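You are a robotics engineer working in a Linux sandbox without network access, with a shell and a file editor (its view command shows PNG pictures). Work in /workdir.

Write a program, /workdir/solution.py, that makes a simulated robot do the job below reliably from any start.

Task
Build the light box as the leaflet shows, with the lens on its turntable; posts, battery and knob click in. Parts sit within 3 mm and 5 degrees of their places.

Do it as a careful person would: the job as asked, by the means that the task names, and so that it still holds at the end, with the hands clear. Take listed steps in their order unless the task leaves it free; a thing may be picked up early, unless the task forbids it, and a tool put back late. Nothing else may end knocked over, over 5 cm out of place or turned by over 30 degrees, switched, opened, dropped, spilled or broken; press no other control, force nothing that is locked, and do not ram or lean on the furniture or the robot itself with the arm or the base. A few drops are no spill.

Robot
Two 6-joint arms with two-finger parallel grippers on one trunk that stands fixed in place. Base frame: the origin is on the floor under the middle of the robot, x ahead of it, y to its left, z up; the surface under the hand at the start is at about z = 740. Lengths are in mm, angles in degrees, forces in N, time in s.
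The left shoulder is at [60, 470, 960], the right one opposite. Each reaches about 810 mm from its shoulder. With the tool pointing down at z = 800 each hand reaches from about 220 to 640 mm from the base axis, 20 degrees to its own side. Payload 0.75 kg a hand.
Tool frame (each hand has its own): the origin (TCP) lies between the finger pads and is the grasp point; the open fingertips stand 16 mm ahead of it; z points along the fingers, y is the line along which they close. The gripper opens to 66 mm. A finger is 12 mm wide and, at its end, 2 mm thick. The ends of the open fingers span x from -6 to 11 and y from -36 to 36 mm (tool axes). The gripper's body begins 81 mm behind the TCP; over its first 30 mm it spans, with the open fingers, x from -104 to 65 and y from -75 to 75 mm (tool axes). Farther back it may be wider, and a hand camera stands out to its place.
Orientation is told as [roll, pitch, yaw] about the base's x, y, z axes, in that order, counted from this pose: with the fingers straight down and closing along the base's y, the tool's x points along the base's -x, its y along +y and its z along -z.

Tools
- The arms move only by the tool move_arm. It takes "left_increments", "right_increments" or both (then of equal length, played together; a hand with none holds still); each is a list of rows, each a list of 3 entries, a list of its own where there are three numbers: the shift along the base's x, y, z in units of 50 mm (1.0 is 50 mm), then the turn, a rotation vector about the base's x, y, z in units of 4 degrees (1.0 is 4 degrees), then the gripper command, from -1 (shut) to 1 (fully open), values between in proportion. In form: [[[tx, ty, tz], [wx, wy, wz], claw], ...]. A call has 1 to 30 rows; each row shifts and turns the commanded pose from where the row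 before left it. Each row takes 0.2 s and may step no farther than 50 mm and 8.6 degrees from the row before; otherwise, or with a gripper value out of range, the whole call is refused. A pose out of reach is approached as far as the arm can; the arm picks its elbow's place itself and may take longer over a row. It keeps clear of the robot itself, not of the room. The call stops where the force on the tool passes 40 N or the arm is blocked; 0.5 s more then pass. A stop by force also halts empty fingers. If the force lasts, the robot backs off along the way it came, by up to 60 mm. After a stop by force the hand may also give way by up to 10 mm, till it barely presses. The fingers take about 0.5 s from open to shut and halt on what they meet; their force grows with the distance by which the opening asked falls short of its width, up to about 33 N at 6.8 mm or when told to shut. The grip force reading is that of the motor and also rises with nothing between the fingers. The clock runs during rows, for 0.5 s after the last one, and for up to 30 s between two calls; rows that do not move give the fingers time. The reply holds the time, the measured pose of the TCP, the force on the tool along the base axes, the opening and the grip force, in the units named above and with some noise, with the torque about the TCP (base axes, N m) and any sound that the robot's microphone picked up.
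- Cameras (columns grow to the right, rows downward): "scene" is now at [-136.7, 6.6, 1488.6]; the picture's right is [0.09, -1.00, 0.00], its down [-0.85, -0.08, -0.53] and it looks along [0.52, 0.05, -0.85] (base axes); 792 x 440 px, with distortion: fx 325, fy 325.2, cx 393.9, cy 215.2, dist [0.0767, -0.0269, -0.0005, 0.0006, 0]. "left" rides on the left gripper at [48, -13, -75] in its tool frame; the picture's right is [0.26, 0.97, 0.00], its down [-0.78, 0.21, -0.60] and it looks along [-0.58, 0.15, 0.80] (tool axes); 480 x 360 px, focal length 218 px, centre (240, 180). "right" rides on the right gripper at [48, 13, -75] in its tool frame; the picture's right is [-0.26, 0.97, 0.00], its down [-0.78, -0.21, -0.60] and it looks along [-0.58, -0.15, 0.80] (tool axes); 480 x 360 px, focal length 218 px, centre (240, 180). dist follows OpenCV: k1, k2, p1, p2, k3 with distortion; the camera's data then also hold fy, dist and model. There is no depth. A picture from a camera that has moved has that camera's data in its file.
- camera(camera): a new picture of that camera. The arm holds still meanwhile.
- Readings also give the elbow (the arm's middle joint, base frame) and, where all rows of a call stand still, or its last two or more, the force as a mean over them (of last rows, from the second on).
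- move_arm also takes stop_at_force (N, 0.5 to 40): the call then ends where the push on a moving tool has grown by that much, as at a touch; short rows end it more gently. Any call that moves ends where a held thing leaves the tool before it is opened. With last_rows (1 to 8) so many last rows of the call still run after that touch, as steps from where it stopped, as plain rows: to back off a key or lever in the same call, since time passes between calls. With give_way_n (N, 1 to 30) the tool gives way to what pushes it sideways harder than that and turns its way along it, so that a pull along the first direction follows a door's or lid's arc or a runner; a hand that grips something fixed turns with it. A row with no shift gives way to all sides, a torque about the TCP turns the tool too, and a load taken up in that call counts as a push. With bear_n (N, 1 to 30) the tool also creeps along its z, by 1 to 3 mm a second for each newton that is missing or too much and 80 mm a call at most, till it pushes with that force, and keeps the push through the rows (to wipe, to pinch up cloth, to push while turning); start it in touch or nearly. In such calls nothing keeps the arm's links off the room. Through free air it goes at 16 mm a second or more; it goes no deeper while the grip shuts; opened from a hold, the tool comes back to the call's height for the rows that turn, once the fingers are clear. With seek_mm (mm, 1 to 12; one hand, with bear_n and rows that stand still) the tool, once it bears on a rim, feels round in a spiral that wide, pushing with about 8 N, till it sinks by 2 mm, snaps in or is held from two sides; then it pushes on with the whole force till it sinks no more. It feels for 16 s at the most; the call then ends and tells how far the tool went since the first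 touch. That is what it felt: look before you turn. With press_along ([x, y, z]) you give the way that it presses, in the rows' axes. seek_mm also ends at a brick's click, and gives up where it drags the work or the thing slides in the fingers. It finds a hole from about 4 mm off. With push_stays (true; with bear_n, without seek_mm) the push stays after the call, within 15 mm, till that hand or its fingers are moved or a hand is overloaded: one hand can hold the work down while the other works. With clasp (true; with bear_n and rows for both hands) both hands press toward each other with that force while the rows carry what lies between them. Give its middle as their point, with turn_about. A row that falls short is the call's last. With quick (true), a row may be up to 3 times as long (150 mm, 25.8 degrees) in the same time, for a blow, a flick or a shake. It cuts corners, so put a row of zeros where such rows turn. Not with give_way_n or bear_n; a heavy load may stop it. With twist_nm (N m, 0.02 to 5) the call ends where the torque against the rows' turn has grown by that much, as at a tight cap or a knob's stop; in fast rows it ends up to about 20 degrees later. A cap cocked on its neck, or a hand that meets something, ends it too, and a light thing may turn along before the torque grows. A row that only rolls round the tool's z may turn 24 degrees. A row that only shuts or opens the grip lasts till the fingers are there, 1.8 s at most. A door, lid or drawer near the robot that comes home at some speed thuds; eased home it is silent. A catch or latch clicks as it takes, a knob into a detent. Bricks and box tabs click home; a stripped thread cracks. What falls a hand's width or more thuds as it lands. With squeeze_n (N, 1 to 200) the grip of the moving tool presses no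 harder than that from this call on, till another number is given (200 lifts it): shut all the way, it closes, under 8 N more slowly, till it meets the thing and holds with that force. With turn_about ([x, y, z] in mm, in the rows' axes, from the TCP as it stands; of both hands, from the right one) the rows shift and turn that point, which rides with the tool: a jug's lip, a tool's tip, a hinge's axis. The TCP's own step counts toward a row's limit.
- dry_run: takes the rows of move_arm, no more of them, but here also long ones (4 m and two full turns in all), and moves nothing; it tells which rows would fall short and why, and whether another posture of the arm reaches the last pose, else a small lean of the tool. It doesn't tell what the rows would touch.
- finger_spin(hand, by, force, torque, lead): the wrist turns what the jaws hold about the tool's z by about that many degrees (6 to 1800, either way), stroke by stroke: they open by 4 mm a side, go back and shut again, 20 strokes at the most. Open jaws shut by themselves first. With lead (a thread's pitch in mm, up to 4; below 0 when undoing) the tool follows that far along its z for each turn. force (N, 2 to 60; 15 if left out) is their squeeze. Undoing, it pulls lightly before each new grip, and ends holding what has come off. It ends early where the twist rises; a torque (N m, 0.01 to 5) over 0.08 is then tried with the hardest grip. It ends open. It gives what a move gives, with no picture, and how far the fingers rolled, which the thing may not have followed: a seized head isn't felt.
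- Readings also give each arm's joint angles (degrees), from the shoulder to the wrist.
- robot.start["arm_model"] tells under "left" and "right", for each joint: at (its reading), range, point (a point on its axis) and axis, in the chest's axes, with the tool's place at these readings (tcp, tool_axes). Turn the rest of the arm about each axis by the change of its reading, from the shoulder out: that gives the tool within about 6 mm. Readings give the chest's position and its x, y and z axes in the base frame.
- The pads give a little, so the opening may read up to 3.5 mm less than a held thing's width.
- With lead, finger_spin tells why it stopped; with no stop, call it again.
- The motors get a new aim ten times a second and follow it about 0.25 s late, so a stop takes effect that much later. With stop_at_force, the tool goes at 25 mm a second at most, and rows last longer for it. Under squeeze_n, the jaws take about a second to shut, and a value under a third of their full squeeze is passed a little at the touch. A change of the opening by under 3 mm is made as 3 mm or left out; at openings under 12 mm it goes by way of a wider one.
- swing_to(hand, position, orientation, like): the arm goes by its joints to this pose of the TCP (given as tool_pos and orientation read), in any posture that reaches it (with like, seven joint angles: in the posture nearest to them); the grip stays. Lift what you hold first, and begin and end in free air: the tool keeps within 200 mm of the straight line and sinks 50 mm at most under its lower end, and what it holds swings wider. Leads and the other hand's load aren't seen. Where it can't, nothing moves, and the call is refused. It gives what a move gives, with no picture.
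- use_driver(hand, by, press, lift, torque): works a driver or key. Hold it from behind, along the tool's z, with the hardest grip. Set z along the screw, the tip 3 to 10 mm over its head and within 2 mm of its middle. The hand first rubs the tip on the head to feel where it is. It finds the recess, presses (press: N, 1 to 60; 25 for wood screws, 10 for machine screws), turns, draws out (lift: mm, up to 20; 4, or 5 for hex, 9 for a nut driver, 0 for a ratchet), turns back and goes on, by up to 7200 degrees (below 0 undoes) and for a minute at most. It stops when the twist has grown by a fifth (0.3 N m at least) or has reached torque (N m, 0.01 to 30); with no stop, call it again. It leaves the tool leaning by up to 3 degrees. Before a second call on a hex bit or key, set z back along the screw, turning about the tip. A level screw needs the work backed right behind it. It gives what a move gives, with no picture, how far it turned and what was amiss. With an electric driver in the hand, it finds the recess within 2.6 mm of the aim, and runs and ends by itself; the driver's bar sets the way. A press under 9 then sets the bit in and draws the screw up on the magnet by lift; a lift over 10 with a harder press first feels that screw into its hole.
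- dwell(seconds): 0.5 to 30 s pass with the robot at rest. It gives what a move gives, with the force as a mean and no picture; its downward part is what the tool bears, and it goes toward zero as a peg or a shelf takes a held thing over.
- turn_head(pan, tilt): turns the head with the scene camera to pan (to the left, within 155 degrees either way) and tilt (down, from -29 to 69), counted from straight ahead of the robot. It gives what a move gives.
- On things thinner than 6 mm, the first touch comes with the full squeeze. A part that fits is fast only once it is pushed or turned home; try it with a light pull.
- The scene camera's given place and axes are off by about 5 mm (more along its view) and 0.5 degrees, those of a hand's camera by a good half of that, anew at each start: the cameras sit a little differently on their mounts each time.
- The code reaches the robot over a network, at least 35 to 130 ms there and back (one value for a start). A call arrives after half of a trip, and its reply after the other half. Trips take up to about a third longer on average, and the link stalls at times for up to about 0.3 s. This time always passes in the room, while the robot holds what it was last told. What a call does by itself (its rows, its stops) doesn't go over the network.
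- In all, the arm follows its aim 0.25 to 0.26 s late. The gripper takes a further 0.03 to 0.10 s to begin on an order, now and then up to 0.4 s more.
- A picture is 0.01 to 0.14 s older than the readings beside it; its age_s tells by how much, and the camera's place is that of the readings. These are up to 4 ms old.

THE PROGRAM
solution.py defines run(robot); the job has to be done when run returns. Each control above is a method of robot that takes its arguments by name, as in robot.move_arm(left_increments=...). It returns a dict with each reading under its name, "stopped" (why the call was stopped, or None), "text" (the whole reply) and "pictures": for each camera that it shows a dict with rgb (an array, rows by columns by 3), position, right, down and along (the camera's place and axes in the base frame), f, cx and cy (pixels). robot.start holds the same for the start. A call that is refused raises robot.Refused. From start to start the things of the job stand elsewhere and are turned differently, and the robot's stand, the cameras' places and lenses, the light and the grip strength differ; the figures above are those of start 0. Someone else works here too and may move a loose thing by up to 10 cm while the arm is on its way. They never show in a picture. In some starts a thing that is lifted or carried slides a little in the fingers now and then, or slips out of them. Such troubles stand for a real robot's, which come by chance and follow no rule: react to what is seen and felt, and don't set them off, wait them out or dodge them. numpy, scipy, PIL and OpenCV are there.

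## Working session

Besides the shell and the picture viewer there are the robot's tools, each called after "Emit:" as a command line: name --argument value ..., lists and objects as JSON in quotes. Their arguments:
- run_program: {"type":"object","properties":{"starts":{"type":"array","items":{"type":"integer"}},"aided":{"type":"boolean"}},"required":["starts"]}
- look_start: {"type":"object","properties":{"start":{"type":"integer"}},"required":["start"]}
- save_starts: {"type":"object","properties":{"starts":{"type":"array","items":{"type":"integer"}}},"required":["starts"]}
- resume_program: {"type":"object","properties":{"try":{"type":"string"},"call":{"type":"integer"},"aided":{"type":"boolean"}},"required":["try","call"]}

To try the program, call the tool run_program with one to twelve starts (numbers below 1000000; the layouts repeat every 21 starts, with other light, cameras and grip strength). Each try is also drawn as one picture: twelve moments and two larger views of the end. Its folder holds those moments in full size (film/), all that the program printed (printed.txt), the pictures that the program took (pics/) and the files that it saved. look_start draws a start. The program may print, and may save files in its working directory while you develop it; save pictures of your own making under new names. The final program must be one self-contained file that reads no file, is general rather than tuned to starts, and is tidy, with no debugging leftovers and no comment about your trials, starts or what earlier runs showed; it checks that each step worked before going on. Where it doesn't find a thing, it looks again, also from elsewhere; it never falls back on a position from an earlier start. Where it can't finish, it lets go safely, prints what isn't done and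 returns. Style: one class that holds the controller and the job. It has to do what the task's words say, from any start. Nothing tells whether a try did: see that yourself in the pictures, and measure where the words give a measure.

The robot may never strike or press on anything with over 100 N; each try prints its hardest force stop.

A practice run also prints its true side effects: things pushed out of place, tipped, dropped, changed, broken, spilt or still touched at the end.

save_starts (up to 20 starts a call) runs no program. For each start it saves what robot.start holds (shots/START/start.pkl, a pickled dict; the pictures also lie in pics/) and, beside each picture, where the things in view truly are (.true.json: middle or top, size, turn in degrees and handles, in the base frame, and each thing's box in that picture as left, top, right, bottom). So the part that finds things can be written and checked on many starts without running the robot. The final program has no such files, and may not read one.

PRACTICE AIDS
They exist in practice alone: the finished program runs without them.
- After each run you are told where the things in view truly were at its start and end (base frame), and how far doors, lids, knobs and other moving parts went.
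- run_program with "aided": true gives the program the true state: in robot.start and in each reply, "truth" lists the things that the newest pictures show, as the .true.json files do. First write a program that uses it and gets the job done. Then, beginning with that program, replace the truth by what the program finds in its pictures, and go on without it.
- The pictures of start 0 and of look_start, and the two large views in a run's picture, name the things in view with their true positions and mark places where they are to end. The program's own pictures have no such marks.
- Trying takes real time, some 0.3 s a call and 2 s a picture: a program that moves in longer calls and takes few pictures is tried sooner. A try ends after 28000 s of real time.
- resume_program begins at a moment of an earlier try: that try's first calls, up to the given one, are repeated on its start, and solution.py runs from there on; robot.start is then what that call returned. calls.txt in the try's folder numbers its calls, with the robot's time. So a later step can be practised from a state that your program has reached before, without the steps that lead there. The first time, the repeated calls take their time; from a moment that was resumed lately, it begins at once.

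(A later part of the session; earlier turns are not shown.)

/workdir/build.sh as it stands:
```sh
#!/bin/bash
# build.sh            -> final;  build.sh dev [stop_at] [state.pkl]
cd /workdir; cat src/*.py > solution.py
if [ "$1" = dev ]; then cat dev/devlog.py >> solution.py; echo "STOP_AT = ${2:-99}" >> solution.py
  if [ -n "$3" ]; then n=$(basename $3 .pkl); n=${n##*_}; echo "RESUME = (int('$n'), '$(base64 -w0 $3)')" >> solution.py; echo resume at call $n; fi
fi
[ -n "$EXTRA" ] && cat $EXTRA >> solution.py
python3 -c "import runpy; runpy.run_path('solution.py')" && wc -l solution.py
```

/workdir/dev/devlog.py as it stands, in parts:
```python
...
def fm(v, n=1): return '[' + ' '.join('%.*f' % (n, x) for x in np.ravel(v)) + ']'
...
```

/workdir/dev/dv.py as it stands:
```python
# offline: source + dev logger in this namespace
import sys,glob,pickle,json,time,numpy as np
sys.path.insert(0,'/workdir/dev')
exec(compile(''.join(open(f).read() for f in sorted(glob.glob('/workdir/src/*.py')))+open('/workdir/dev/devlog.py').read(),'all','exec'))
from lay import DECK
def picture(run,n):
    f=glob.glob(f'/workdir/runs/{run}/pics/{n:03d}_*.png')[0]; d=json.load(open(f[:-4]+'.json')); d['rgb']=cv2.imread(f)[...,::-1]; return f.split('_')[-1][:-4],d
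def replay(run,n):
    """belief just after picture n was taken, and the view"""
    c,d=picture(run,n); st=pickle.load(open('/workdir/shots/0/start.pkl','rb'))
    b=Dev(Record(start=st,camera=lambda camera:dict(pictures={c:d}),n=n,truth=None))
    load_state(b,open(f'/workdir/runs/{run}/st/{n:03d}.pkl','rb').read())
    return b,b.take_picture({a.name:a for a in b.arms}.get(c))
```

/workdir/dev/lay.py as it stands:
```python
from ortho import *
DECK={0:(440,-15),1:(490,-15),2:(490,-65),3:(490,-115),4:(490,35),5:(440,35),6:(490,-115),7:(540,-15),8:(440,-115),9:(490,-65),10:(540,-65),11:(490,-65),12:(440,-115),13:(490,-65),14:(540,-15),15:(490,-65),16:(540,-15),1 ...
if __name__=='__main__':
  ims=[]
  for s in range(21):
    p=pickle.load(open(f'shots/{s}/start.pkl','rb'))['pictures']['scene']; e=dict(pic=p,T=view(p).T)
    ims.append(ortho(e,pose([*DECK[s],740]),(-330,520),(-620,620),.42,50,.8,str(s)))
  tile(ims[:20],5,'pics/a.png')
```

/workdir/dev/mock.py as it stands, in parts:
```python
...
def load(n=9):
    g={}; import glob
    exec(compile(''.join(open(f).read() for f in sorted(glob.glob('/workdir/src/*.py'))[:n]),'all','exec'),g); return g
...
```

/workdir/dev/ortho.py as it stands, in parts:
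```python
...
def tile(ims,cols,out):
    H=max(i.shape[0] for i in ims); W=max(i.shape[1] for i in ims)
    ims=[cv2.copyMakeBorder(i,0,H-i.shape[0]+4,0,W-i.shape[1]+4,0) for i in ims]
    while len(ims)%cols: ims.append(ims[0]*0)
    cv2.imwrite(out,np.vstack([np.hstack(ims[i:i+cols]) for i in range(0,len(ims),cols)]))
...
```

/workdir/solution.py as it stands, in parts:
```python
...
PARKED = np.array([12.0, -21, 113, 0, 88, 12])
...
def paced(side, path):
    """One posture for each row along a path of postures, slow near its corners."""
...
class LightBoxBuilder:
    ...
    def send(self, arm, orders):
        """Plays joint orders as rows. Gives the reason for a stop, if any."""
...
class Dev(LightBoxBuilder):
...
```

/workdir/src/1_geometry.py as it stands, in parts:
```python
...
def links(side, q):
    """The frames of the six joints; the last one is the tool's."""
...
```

View /workdir/pics/a.png

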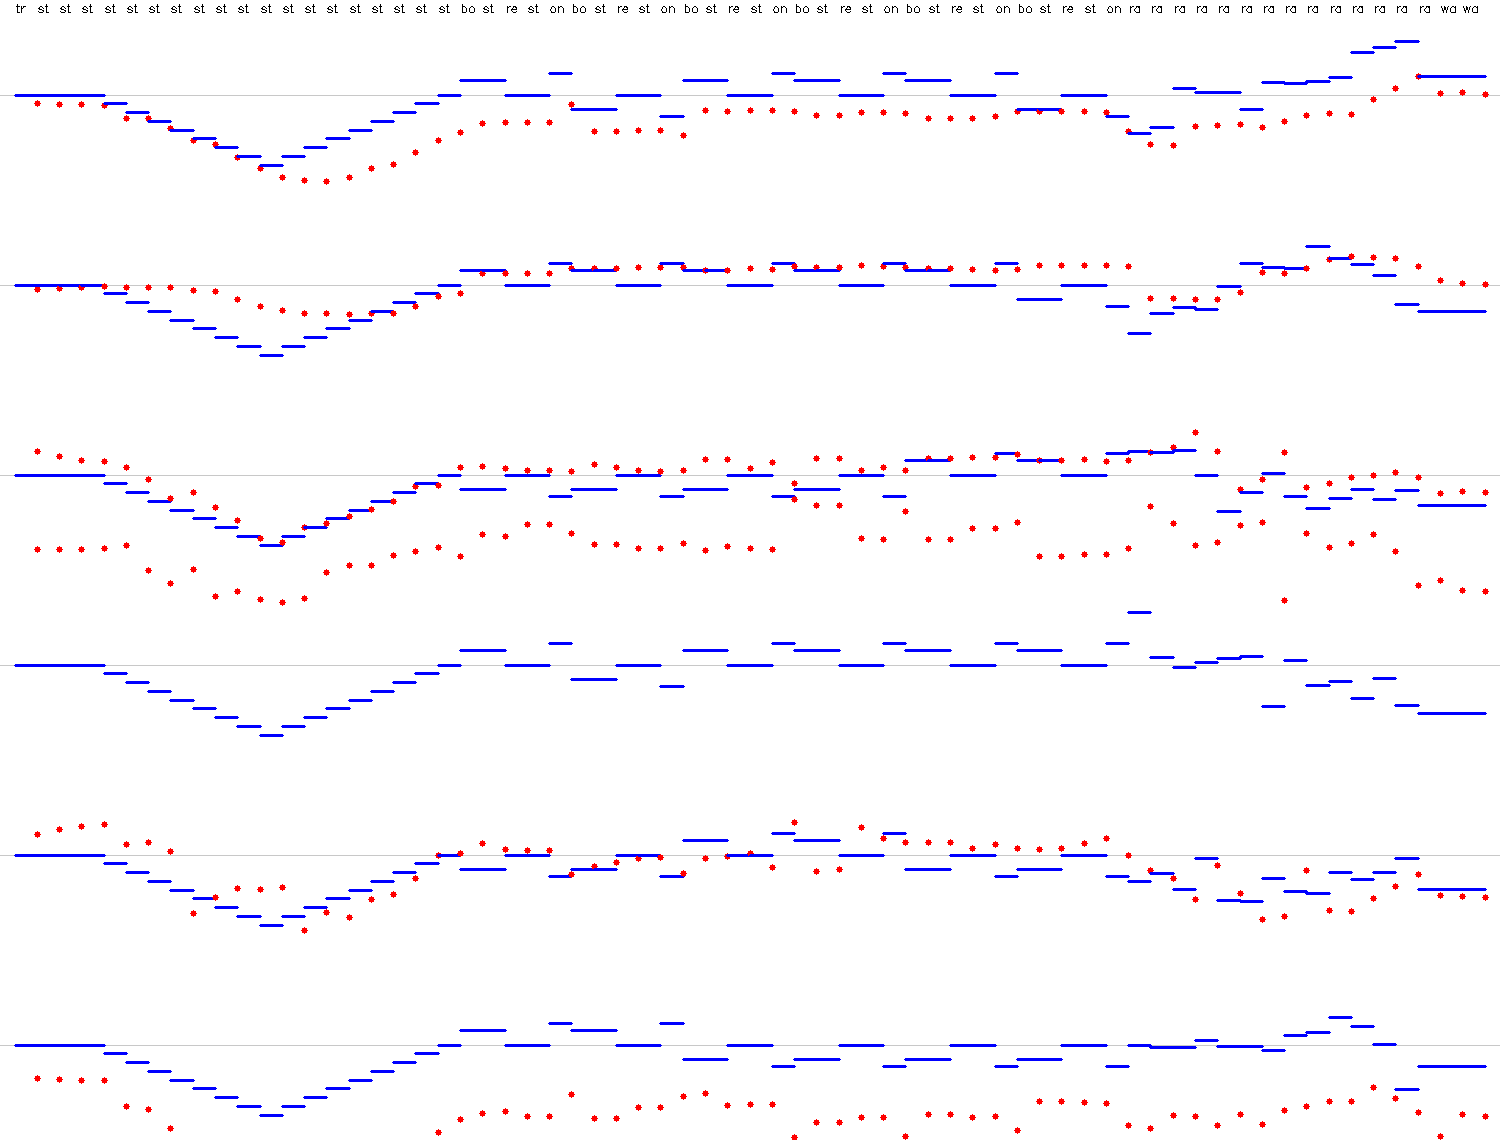

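```bash
cd /workdir && cat > dev/t3.py <<'E'
from dv import *
L=pickle.load(open(sys.argv[1],'rb')); a,b=map(int,sys.argv[2:4]); q0=L[a]['orders'][-1]; T0=links(1,q0)[-1]
for e in L[a:b]:
    o=e['orders'][-1]; To,Tr=links(1,o)[-1],links(1,e['read'])[-1]
    print('%-6s %5.1f'%(e['tag'],e['t']),fm(o-q0,2),fm(e['read']-q0,2),np.delete(e['j'],2),'|',fm((To-T0)[:3,3]),fm((Tr-T0)[:3,3]))
E
python3 dev/t3.py runs/009_start0/log.pkl 67 102
```

```text
travel  64.3 [0.00 0.00 0.00 0.00 0.00 0.00] [0.10 0.45 0.11 0.22 0.14 0.01] [ 30.1   0.5 110.   20.3  50.2  29.9] | [0.0 0.0 0.0] [-1.5 0.8 -3.8]
still   65.1 [0.00 0.00 0.00 0.00 0.00 0.00] [0.08 0.30 0.31 0.32 0.01 -0.00] [ 30.1   0.4 110.2  20.4  50.   29.9] | [0.0 0.0 0.0] [-2.0 0.5 -3.8]
still   65.8 [0.00 0.00 0.00 0.00 0.00 0.00] [0.07 0.29 0.31 0.32 0.03 -0.01] [ 30.1   0.4 110.2  20.4  50.   29.9] | [0.0 0.0 0.0] [-2.0 0.4 -3.7]
still   66.6 [0.00 0.00 0.00 0.00 0.00 0.00] [0.07 0.28 0.30 0.32 0.05 -0.00] [ 30.1   0.4 110.2  20.4  50.   29.9] | [0.0 0.0 0.0] [-2.0 0.4 -3.6]
stair   67.3 [-0.10 -0.42 -0.25 -0.07 -0.12 -0.09] [0.05 -0.16 0.36 0.19 -0.36 0.17] [ 30.1   0.  110.2  20.3  49.7  30.1] | [1.8 -0.1 4.7] [-0.9 0.2 -0.5]
stair   68.1 [-0.20 -0.84 -0.50 -0.14 -0.24 -0.18] [-0.04 -0.38 0.33 0.21 -0.42 0.02] [ 30.   -0.2 110.2  20.2  49.6  30. ] | [3.6 -0.2 9.4] [-0.2 -0.2 1.4]
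stair   68.8 [-0.31 -1.26 -0.76 -0.22 -0.36 -0.27] [-0.21 -0.77 0.02 0.02 -0.36 -0.00] [ 29.8  -0.6 109.9  20.   49.7  29.9] | [5.4 -0.4 14.1] [1.7 -1.0 5.9]
stair   69.6 [-0.41 -1.68 -1.01 -0.29 -0.48 -0.36] [-0.20 -1.14 -0.27 -0.26 -0.48 -0.10] [ 29.8  -1.  109.5  19.7  49.6  29.9] | [7.1 -0.6 18.9] [3.4 -0.9 10.3]
stair   70.5 [-0.51 -2.10 -1.26 -0.36 -0.60 -0.45] [-0.40 -1.62 -0.53 -0.24 -0.81 -0.10] [ 29.6  -1.5 109.4  19.8  49.2  29.9] | [8.7 -0.9 23.7] [6.1 -1.2 15.9]
stair   71.3 [-0.61 -2.52 -1.51 -0.43 -0.72 -0.54] [-0.38 -1.86 -1.10 -0.43 -0.60 0.01] [ 29.6  -1.7 108.8  19.6  49.3  29.9] | [10.3 -1.1 28.5] [7.7 -0.5 20.8]
stair   72.0 [-0.71 -2.94 -1.76 -0.50 -0.84 -0.63] [-0.47 -2.28 -1.23 -0.60 -0.69 -0.01] [ 29.5  -2.2 108.7  19.5  49.3  29.8] | [11.9 -1.4 33.3] [8.8 -1.2 24.7]
stair   72.8 [-0.82 -3.36 -2.02 -0.58 -0.96 -0.72] [-0.74 -2.74 -1.46 -0.32 -0.76 -0.67] [ 29.2  -2.6 108.5  19.8  49.2  29.2] | [13.4 -1.8 38.2] [10.5 -1.8 29.9]
stair   73.7 [-0.71 -2.94 -1.76 -0.50 -0.84 -0.63] [-0.73 -2.78 -1.43 -0.56 -0.80 -0.46] [ 29.2  -2.7 108.5  19.6  49.2  29.4] | [11.9 -1.4 33.3] [10.7 -2.3 29.9]
stair   74.5 [-0.61 -2.52 -1.51 -0.43 -0.72 -0.54] [-0.73 -2.76 -1.32 -0.34 -0.85 -0.45] [ 29.3  -2.7 108.6  19.8  49.1  29.4] | [10.3 -1.1 28.5] [10.2 -2.0 29.3]
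stair   75.2 [-0.51 -2.10 -1.26 -0.36 -0.60 -0.45] [-0.73 -2.80 -1.23 -0.15 -0.83 -0.42] [ 29.3  -2.7 108.7  20.   49.1  29.5] | [8.7 -0.9 23.7] [9.6 -1.8 29.1]
stair   76.0 [-0.41 -1.68 -1.01 -0.29 -0.48 -0.36] [-0.60 -2.43 -1.04 -0.16 -0.70 -0.01] [ 29.4  -2.3 108.9  19.9  49.2  29.9] | [7.1 -0.6 18.9] [8.1 -1.4 25.0]
stair   76.8 [-0.31 -1.26 -0.76 -0.22 -0.36 -0.27] [-0.55 -2.03 -0.76 -0.11 -0.58 -0.07] [ 29.4  -1.9 109.2  20.   49.4  29.8] | [5.4 -0.4 14.1] [6.6 -1.6 20.2]
stair   77.5 [-0.20 -0.84 -0.50 -0.14 -0.24 -0.18] [-0.43 -1.63 -0.48 0.05 -0.45 0.12] [ 29.6  -1.5 109.4  20.   49.6  30.1] | [3.6 -0.2 9.4] [4.6 -1.2 15.4]
stair   78.3 [-0.10 -0.42 -0.25 -0.07 -0.12 -0.09] [-0.41 -1.23 -0.32 0.12 -0.18 -0.04] [ 29.6  -1.1 109.6  20.1  49.8  29.9] | [1.8 -0.1 4.7] [3.1 -1.4 11.2]
stair   79.1 [0.00 -0.00 0.00 0.00 0.00 0.00] [-0.16 -0.79 -0.00 0.08 -0.17 0.32] [ 29.8  -0.7 109.9  20.2  49.8  30.2] | [0.0 0.0 0.0] [0.9 -0.7 6.0]
bob     80.2 [-0.17 0.70 0.42 -0.12 -0.20 0.15] [-0.02 -0.32 0.70 0.24 -0.33 0.21] [ 30.   -0.2 110.5  20.3  49.8  30.1] | [-0.2 -2.0 -7.5] [-2.2 -1.0 -1.4]
still   81.0 [-0.17 0.70 0.42 -0.12 -0.20 0.15] [-0.06 -0.30 0.69 0.32 -0.24 0.16] [ 30.   -0.1 110.6  20.3  49.8  30.1] | [-0.2 -2.0 -7.5] [-2.3 -1.1 -1.5]
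relax   81.7 [0.00 0.00 0.00 0.00 0.00 0.00] [-0.05 -0.27 0.50 0.21 0.04 0.32] [ 30.   -0.1 110.4  20.2  50.   30.3] | [0.0 0.0 0.0] [-2.3 -1.1 -0.9]
still   82.5 [0.00 0.00 0.00 0.00 0.00 0.00] [-0.09 -0.24 0.45 0.23 0.06 0.28] [ 30.   -0.1 110.4  20.2  50.   30.3] | [0.0 0.0 0.0] [-2.0 -1.2 -0.9]
on      83.2 [-0.25 1.05 0.63 -0.18 -0.30 0.23] [-0.23 0.13 0.69 0.26 -0.12 0.19] [ 29.8   0.3 110.6  20.2  49.9  30.2] | [-0.3 -3.1 -11.2] [-1.8 -2.3 -4.8]
bob     84.4 [-0.17 0.70 -0.42 0.12 0.20 0.15] [-0.17 -0.04 0.29 0.44 0.02 -0.25] [ 29.9   0.1 110.2  20.4  50.   29.8] | [2.0 0.2 -2.6] [-1.0 -0.7 -1.1]
still   85.1 [-0.17 0.70 -0.42 0.12 0.20 0.15] [-0.17 -0.02 0.25 0.43 0.04 -0.23] [ 29.9   0.1 110.2  20.4  50.   29.8] | [2.0 0.2 -2.6] [-0.9 -0.6 -1.0]
relax   85.9 [0.00 0.00 0.00 0.00 0.00 0.00] [-0.15 -0.01 0.20 0.36 0.20 -0.12] [ 29.9   0.1 110.1  20.4  50.2  29.8] | [0.0 0.0 0.0] [-1.2 -0.7 -1.0]
still   86.6 [0.00 0.00 0.00 0.00 0.00 0.00] [-0.19 -0.04 0.25 0.49 0.14 -0.24] [ 29.9   0.1 110.1  20.4  50.2  29.8] | [0.0 0.0 0.0] [-1.2 -0.7 -0.9]
on      87.4 [-0.25 1.05 -0.63 0.18 0.30 0.23] [-0.19 0.25 0.10 0.44 0.15 0.24] [ 29.8   0.4 110.   20.4  50.2  30.2] | [2.9 0.4 -3.9] [-0.5 -0.4 -2.2]
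bob     88.5 [-0.17 -0.70 -0.42 0.12 -0.20 -0.15] [-0.13 0.01 -0.02 0.20 0.27 0.10] [ 29.9   0.1 109.9  20.3  50.2  30. ] | [2.8 0.4 8.0] [-0.4 -0.5 -0.0]
still   89.3 [-0.17 -0.70 -0.42 0.12 -0.20 -0.15] [-0.19 -0.01 -0.05 0.32 0.28 -0.01] [ 29.8   0.1 109.9  20.3  50.2  30. ] | [2.8 0.4 8.0] [-0.2 -0.5 0.4]
relax   90.0 [0.00 0.00 0.00 0.00 0.00 0.00] [-0.16 -0.08 0.13 0.18 -0.02 0.08] [ 29.9   0.1 110.   20.2  50.   30. ] | [0.0 0.0 0.0] [0.0 -0.8 -0.0]
still   90.8 [0.00 0.00 0.00 0.00 0.00 0.00] [-0.15 -0.09 0.15 0.18 -0.02 0.08] [ 29.9   0.  110.   20.2  50.   30. ] | [0.0 0.0 0.0] [-0.1 -0.8 -0.0]
on      91.5 [-0.25 -1.05 -0.63 0.18 -0.30 -0.23] [-0.14 -0.63 0.09 0.27 -0.11 -0.03] [ 29.9  -0.5 110.   20.3  49.9  29.8] | [4.1 0.5 12.0] [0.1 -0.4 4.4]
```

```bash
cd /workdir && cat > dev/x2.py <<'E'
def _build(s):
    L = []; rng = np.random.default_rng(int(s.robot.start['left_tool_pos'][0] * 10))
    def go(orders, tag):
        orders = np.atleast_2d(orders); s.send(arm, orders); r = s.robot.reply; h = arm.name
        L.append(dict(tag=tag, side=arm.side, orders=orders, read=arm.read.copy(), t=r['t'], F=r[h + '_contact_force'], M=r[h + '_torque'], j=r[h + '_joint angles']))
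    for arm in s.arms: go(paced(arm.side, np.array([arm.order, PARKED])), 'travel')
    for arm in s.arms:
        for q0 in ([10, -15, 120, 20, 50, 30], [20, 5, 85, -20, 70, 30], [20, 20, 70, 0, 40, 0], [25, 35, 42, -30, 80, 60], [25, 40, 40, 30, 30, 20]):
            q0 = np.array(q0, float)
            go(paced(arm.side, np.array([arm.order, q0])), 'travel')
            A = np.array([1, 3, 2, 1.5, 1.5, 1.5]) * [1, 1, -1, 1, 1, 1]
            for way in (-1, 1, -1):
                go(np.linspace(arm.order, q0 + way * A * 0.8, 5)[1:], 'sweep%d' % way)
                go(q0 + way * A * 0.9, 'more%d' % way); go(q0 + way * A, 'more%d' % way)
        for size in (1e-4, 0.01, 0.04):
            for k in range(6): go(arm.order - A * size, 'tiny%g' % size)
        go(np.tile(arm.order, (25, 1)), 'wait')
        go(paced(arm.side, np.array([arm.order, PARKED])), 'travel')
    pickle.dump(L, open('log.pkl', 'wb'))
Dev.build = _build
E
EXTRA=dev/x2.py ./build.sh dev; python3 - <<'E'
import runpy; g=runpy.run_path('/workdir/solution.py'); globals().update(g)
for q in ([10, -15, 120, 20, 50, 30], [20, 5, 85, -20, 70, 30], [20, 20, 70, 0, 40, 0], [25, 35, 42, -30, 80, 60], [25, 40, 40, 30, 30, 20]): print(links(1,np.array(q,float))[-1][:3,3].round(),links(-1,np.array(q,float))[-1][:3,3].round())
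E
```

```text
1715 solution.py
[ 402. -356. 1015.] [ 402.  356. 1015.]
[ 509. -375. 1077.] [ 509.  375. 1077.]
[ 635. -261. 1093.] [ 635.  261. 1093.]
[ 632. -312. 1080.] [ 632.  312. 1080.]
[ 691. -120. 1148.] [ 691.  120. 1148.]
```

```bash
cd /workdir; ls; wc -l src/*.py dev/*.py; cat build.sh
```

```text
build.sh
dev
pics
runs
sheet.py
shots
solution.py
src
start0
tab.py
truths.txt
   304 src/1_geometry.py
   152 src/2_kit.py
   130 src/3_pictures.py
   248 src/4_belief.py
   262 src/5_planning.py
   119 src/6_moving.py
   359 src/7_job.py
    22 dev/an1.py
    24 dev/an2.py
    14 dev/an3.py
    30 dev/an4.py
    25 dev/an5.py
    19 dev/an6.py
     7 dev/an7.py
    45 dev/base.py
    57 dev/core0.py
    19 dev/det.py
   120 dev/devlog.py
    14 dev/dump.py
    13 dev/dv.py
    19 dev/e1.py
    29 dev/e2.py
    48 dev/e3.py
    27 dev/e4.py
    92 dev/eng.py
     8 dev/lay.py
     8 dev/m1.py
     8 dev/m2.py
    60 dev/m3.py
     8 dev/m4.py
    26 dev/mock.py
    24 dev/ortho.py
    17 dev/plan1.py
    16 dev/plan2.py
    16 dev/plan3.py
    19 dev/plan4.py
    10 dev/t1.py
    16 dev/t2.py
     5 dev/t3.py
    22 dev/x1.py
    20 dev/x2.py
  2481 total
#!/bin/bash
# build.sh            -> final;  build.sh dev [stop_at] [state.pkl]
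cd /workdir; cat src/*.py > solution.py
if [ "$1" = dev ]; then cat dev/devlog.py >> solution.py; echo "STOP_AT = ${2:-99}" >> solution.py
  if [ -n "$3" ]; then n=$(basename $3 .pkl); n=${n##*_}; echo "RESUME = (int('$n'), '$(base64 -w0 $3)')" >> solution.py; echo resume at call $n; fi
fi
[ -n "$EXTRA" ] && cat $EXTRA >> solution.py
python3 -c "import runpy; runpy.run_path('solution.py')" && wc -l solution.py
```

```bash
cd /workdir; cat dev/x2.py; cat dev/devlog.py
```

```text
def _build(s):
    L = []; rng = np.random.default_rng(int(s.robot.start['left_tool_pos'][0] * 10))
    def go(orders, tag):
        orders = np.atleast_2d(orders); s.send(arm, orders); r = s.robot.reply; h = arm.name
        L.append(dict(tag=tag, side=arm.side, orders=orders, read=arm.read.copy(), t=r['t'], F=r[h + '_contact_force'], M=r[h + '_torque'], j=r[h + '_joint angles']))
    for arm in s.arms: go(paced(arm.side, np.array([arm.order, PARKED])), 'travel')
    for arm in s.arms:
        for q0 in ([10, -15, 120, 20, 50, 30], [20, 5, 85, -20, 70, 30], [20, 20, 70, 0, 40, 0], [25, 35, 42, -30, 80, 60], [25, 40, 40, 30, 30, 20]):
            q0 = np.array(q0, float)
            go(paced(arm.side, np.array([arm.order, q0])), 'travel')
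            A = np.array([1, 3, 2, 1.5, 1.5, 1.5]) * [1, 1, -1, 1, 1, 1]
            for way in (-1, 1, -1):
                go(np.linspace(arm.order, q0 + way * A * 0.8, 5)[1:], 'sweep%d' % way)
                go(q0 + way * A * 0.9, 'more%d' % way); go(q0 + way * A, 'more%d' % way)
        for size in (1e-4, 0.01, 0.04):
            for k in range(6): go(arm.order - A * size, 'tiny%g' % size)
        go(np.tile(arm.order, (25, 1)), 'wait')
        go(paced(arm.side, np.array([arm.order, PARKED])), 'travel')
    pickle.dump(L, open('log.pkl', 'wb'))
Dev.build = _build


# ======== DEV ========
import sys, pickle, io, time, os, base64, zlib, traceback
KINDS = dict(TURNTABLE=TURNTABLE, LENS=LENS, KNOB=KNOB, BATTERY=BATTERY, POST=POST, BACKDROP=BACKDROP, DIFFUSER=DIFFUSER, RAIL=RAIL, BAR=BAR)
SHARED = dict(KINDS, DE=DECK_EDGES, DS=DECK_SOLIDS)
for _k, _v in KINDS.items(): SHARED[_k + 'e'] = _v.edges; SHARED[_k + 's'] = _v.solids
for _i, (_s, _p) in enumerate(STEPS): SHARED['place%d' % _i] = _p
def dump_state(b):
    ids = {id(v): k for k, v in SHARED.items()}
    f = io.BytesIO(); p = pickle.Pickler(f); p.persistent_id = lambda o: ids.get(id(o))
    p.dump({k: v for k, v in vars(b).items() if k != 'robot'}); return zlib.compress(f.getvalue(), 1)
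def load_state(b, data):
    u = pickle.Unpickler(io.BytesIO(zlib.decompress(data))); u.persistent_load = SHARED.get; vars(b).update(u.load())
def fm(v, n=1): return '[' + ' '.join('%.*f' % (n, x) for x in np.ravel(v)) + ']'
TRUE_NAMES = {'turntable': 'turntable', 'lens': 'red ringed lens', 'knob': 'dimmer knob', 'battery': 'lamp battery', 'post': 'grooved post', 'backdrop': 'backdrop panel', 'diffuser': 'diffuser panel', 'rail': 'top rail', 'light bar': 'light bar'}
class Spy:
    def __init__(s, r, n=0): s.r, s.n, s.start, s.t, s.truth, s.Refused = r, n, r.start, 0, None, r.Refused
    def __getattr__(s, name):
        def call(**k):
            out = getattr(s.r, name)(**k); s.n += 1; s.t = out.get('t', s.t); s.last = out
            if name == 'camera': s.truth = out.get('truth')
            else: s.reply = out
            if out.get('stopped') or out.get('sound'): log('!! stopped:', out.get('stopped'), 'sound:', out.get('sound'))
            pass
            return out
        return call
SEEN = set(); OUT = None; SPY = None; DEPTH = [0]
def log(*a):
    if OUT: print('%4d %5.0f' % (SPY.n, SPY.t), ' ' * DEPTH[0], *a, file=OUT, flush=True)
    else: print(*a)
_fit_edges = fit_edges; LAST = {}
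def fit_edges(view, T, edges, tint, cov, step):
    out = _fit_edges(view, T, edges, tint, cov, step); LAST.update(T=T, edges=edges, cov=cov, out=out); return out
def overlay(view):
    im = cv2.resize((255 * (np.clip(view.image, 0, 255) / 255)**0.7).astype(np.uint8)[..., ::-1], None, fx=2, fy=2, interpolation=cv2.INTER_CUBIC)
    im = np.ascontiguousarray(im)
    edge = cv2.morphologyEx(cv2.resize(view.free, None, fx=2, fy=2, interpolation=cv2.INTER_NEAREST), cv2.MORPH_GRADIENT, np.ones((2, 2))) > 0
    im[edge] = (255, 120, 0)
    for pix, col in getattr(view, 'dots', []):
        for p in pix: cv2.circle(im, tuple(np.round((p + .5) * 2 - .5).astype(int).tolist()), 1, col, -1)
    return im[::-1, ::-1] if view.arm else im
class Dev(LightBoxBuilder):
    def take_picture(s, arm=None):
        view = super().take_picture(arm); view.n = s.robot.n; view.dots = []
        if OUT: open('st/%03d.pkl' % view.n, 'wb').write(dump_state(s))
        return view
    def fit(s, view, body, *a):
        LAST.clear(); met = super().fit(view, body, *a)
        if LAST:
            step, after, m = LAST['out']; e = LAST['edges']; chi = step @ np.linalg.solve(LAST['cov'], step)
            view.dots.append((project(view, put(LAST['T'] @ twist(step), e[:, :3])), (0, 255, 0) if met else (0, 0, 255)))
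            if OUT: cv2.imwrite('ov/%03d.jpg' % view.n, overlay(view))
            t = ''
            if s.robot.truth and body.name in TRUE_NAMES:
                c = put(s.world(body), [body.kind.middle])[0]; T = [x for x in s.robot.truth if x['name'] == TRUE_NAMES[body.name]]
                if T: x = min(T, key=lambda x: norm(x['centre'] - c)); t = 'err' + fm(c - x['centre']) + ' tilt%s' % x.get('tilt')
            log('fit', view.camera.name, body.name, 'n%d met%.2f%s chi%.0f' % (len(e), m, '' if met else ' REJECT', chi), fm(step), 'sd' + fm(np.sqrt(np.diag(after)), 2), t)
        elif body is not s.deck: log('fit', view.camera.name, body.name, 'unseen')
        return met
    def detect(s, view, sort, spots):
        T, m = super().detect(view, sort, spots)
        log('detect', sort.name, '%.2f' % m, '' if T is None else fm(put(T, [sort.middle])) + ' yaw%.0f' % (np.arctan2(T[1, 0], T[0, 0]) / RAD)); return T, m
    def slide(s, arm, T, touching=False):
        e = super().slide(arm, T, touching); r = s.robot.reply
        log('slide', arm.name, fm(T[:3, 3]), 'short', fm(e), 'F', fm(r[arm.name + '_contact_force'], 0), 'gap', arm.gap); return e
    def settle(s, arm, T, heading, point=PAD, **k):
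        n = s.robot.n; super().settle(arm, T, heading, point, **k)
        log('settle', arm.name, s.robot.n - n, 'err', fm(put(s.world(arm.tool), [point]) - put(T, [point]), 2), fm(untwist(inv(T) @ s.world(arm.tool))[3:], 2))
    def travel(s, arm, goal):
        super().travel(arm, goal); log('travel', arm.name, fm(goal, 0), 'err', fm(s.world(arm.tool)[:3, 3] - s.tool_at(arm, goal)[:3, 3]))
    def set_gap(s, arm, gap):
        n = s.robot.n; super().set_gap(arm, gap)
        if s.robot.n > n: log('gap', arm.name, gap, '->', arm.gap)
    def pushing(s, arm, q, point, force):
        if not force[:2].any() and arm.load: log('push', fm(force, 0), 'at', fm((inv(s.deck.T) @ s.world(arm.load))[:3, 3]), 'F', fm(s.robot.reply[arm.name + '_contact_force'], 0))
        return super().pushing(arm, q, point, force)
    def seated(s, part):
        sort = part.kind; E = untwist(frame(-sort.middle) @ inv(part.place @ sort.turns) @ part.T @ frame(sort.middle)); ok = super().seated(part)
        log('SEATED' if ok else 'NOT SEATED', part.name, fm(E[norm(E[:, 3:]).argmin()])); return ok
    def survey(s):
        if RESUME: return
        super().survey()
        for a in s.arms: log('calib', a.name, fm(a.offset), fm(untwist(a.flange.T)), fm(untwist(inv(camera_mount(a.side)) @ a.camera.T), 2))
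        log('deck', fm(untwist(s.deck.T)))
    def step(s, sort, place):
        if any(p.place is place for p in s.parts): return
        k = [p is place for _, p in STEPS].index(True)
        if k >= STOP_AT: raise SystemExit
        log('=====', k, sort.name, 'deck', fm(untwist(s.deck.T))); open('st/step%02d_%03d.pkl' % (k, s.robot.n), 'wb').write(dump_state(s))
        return super().step(sort, place)
def traced(name):
    f = getattr(Dev, name)
    def g(s, *a, **k):
        d = []
        for x in a:
            if isinstance(x, Record):
                d.append(getattr(x, 'name', ''))
                if hasattr(x, 'cost'): d.append('cost%.1f' % x.cost)
                if hasattr(x, 'grip'): d.append('pad' + fm(put(x.grip, [PAD]), 0) + ' way' + fm(x.grip[:3, 2], 2))
            elif name == 'move_board': d.append(fm(x))
        log('>', name, *d); DEPTH[0] += 1
        try: return f(s, *a, **k)
        except RuntimeError as e:
            if not hasattr(e, 'told'): e.told = 1; log('## TROUBLE', e)
            raise
        finally: DEPTH[0] -= 1
    setattr(Dev, name, g)
for _n in 'calibrate take_stock search examine pick hand_over set_down move_board insert press watch park recover wiggle'.split():
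    if hasattr(Dev, _n): traced(_n)
RESUME = None; STOP_AT = 99
def run(robot):
    global OUT, SPY
    os.makedirs('st', exist_ok=True); os.makedirs('ov', exist_ok=True)
    OUT = open('out.txt', 'w'); SPY = Spy(robot); b = Dev(SPY)
    if RESUME: SPY.n = RESUME[0]; load_state(b, base64.b64decode(RESUME[1]))
    try: b.build()
    except SystemExit: pass
    except Exception: log(traceback.format_exc()); print('EXC', traceback.format_exc()[-200:])
    log('END'); open('st/end_%03d.pkl' % SPY.n, 'wb').write(dump_state(b))
```

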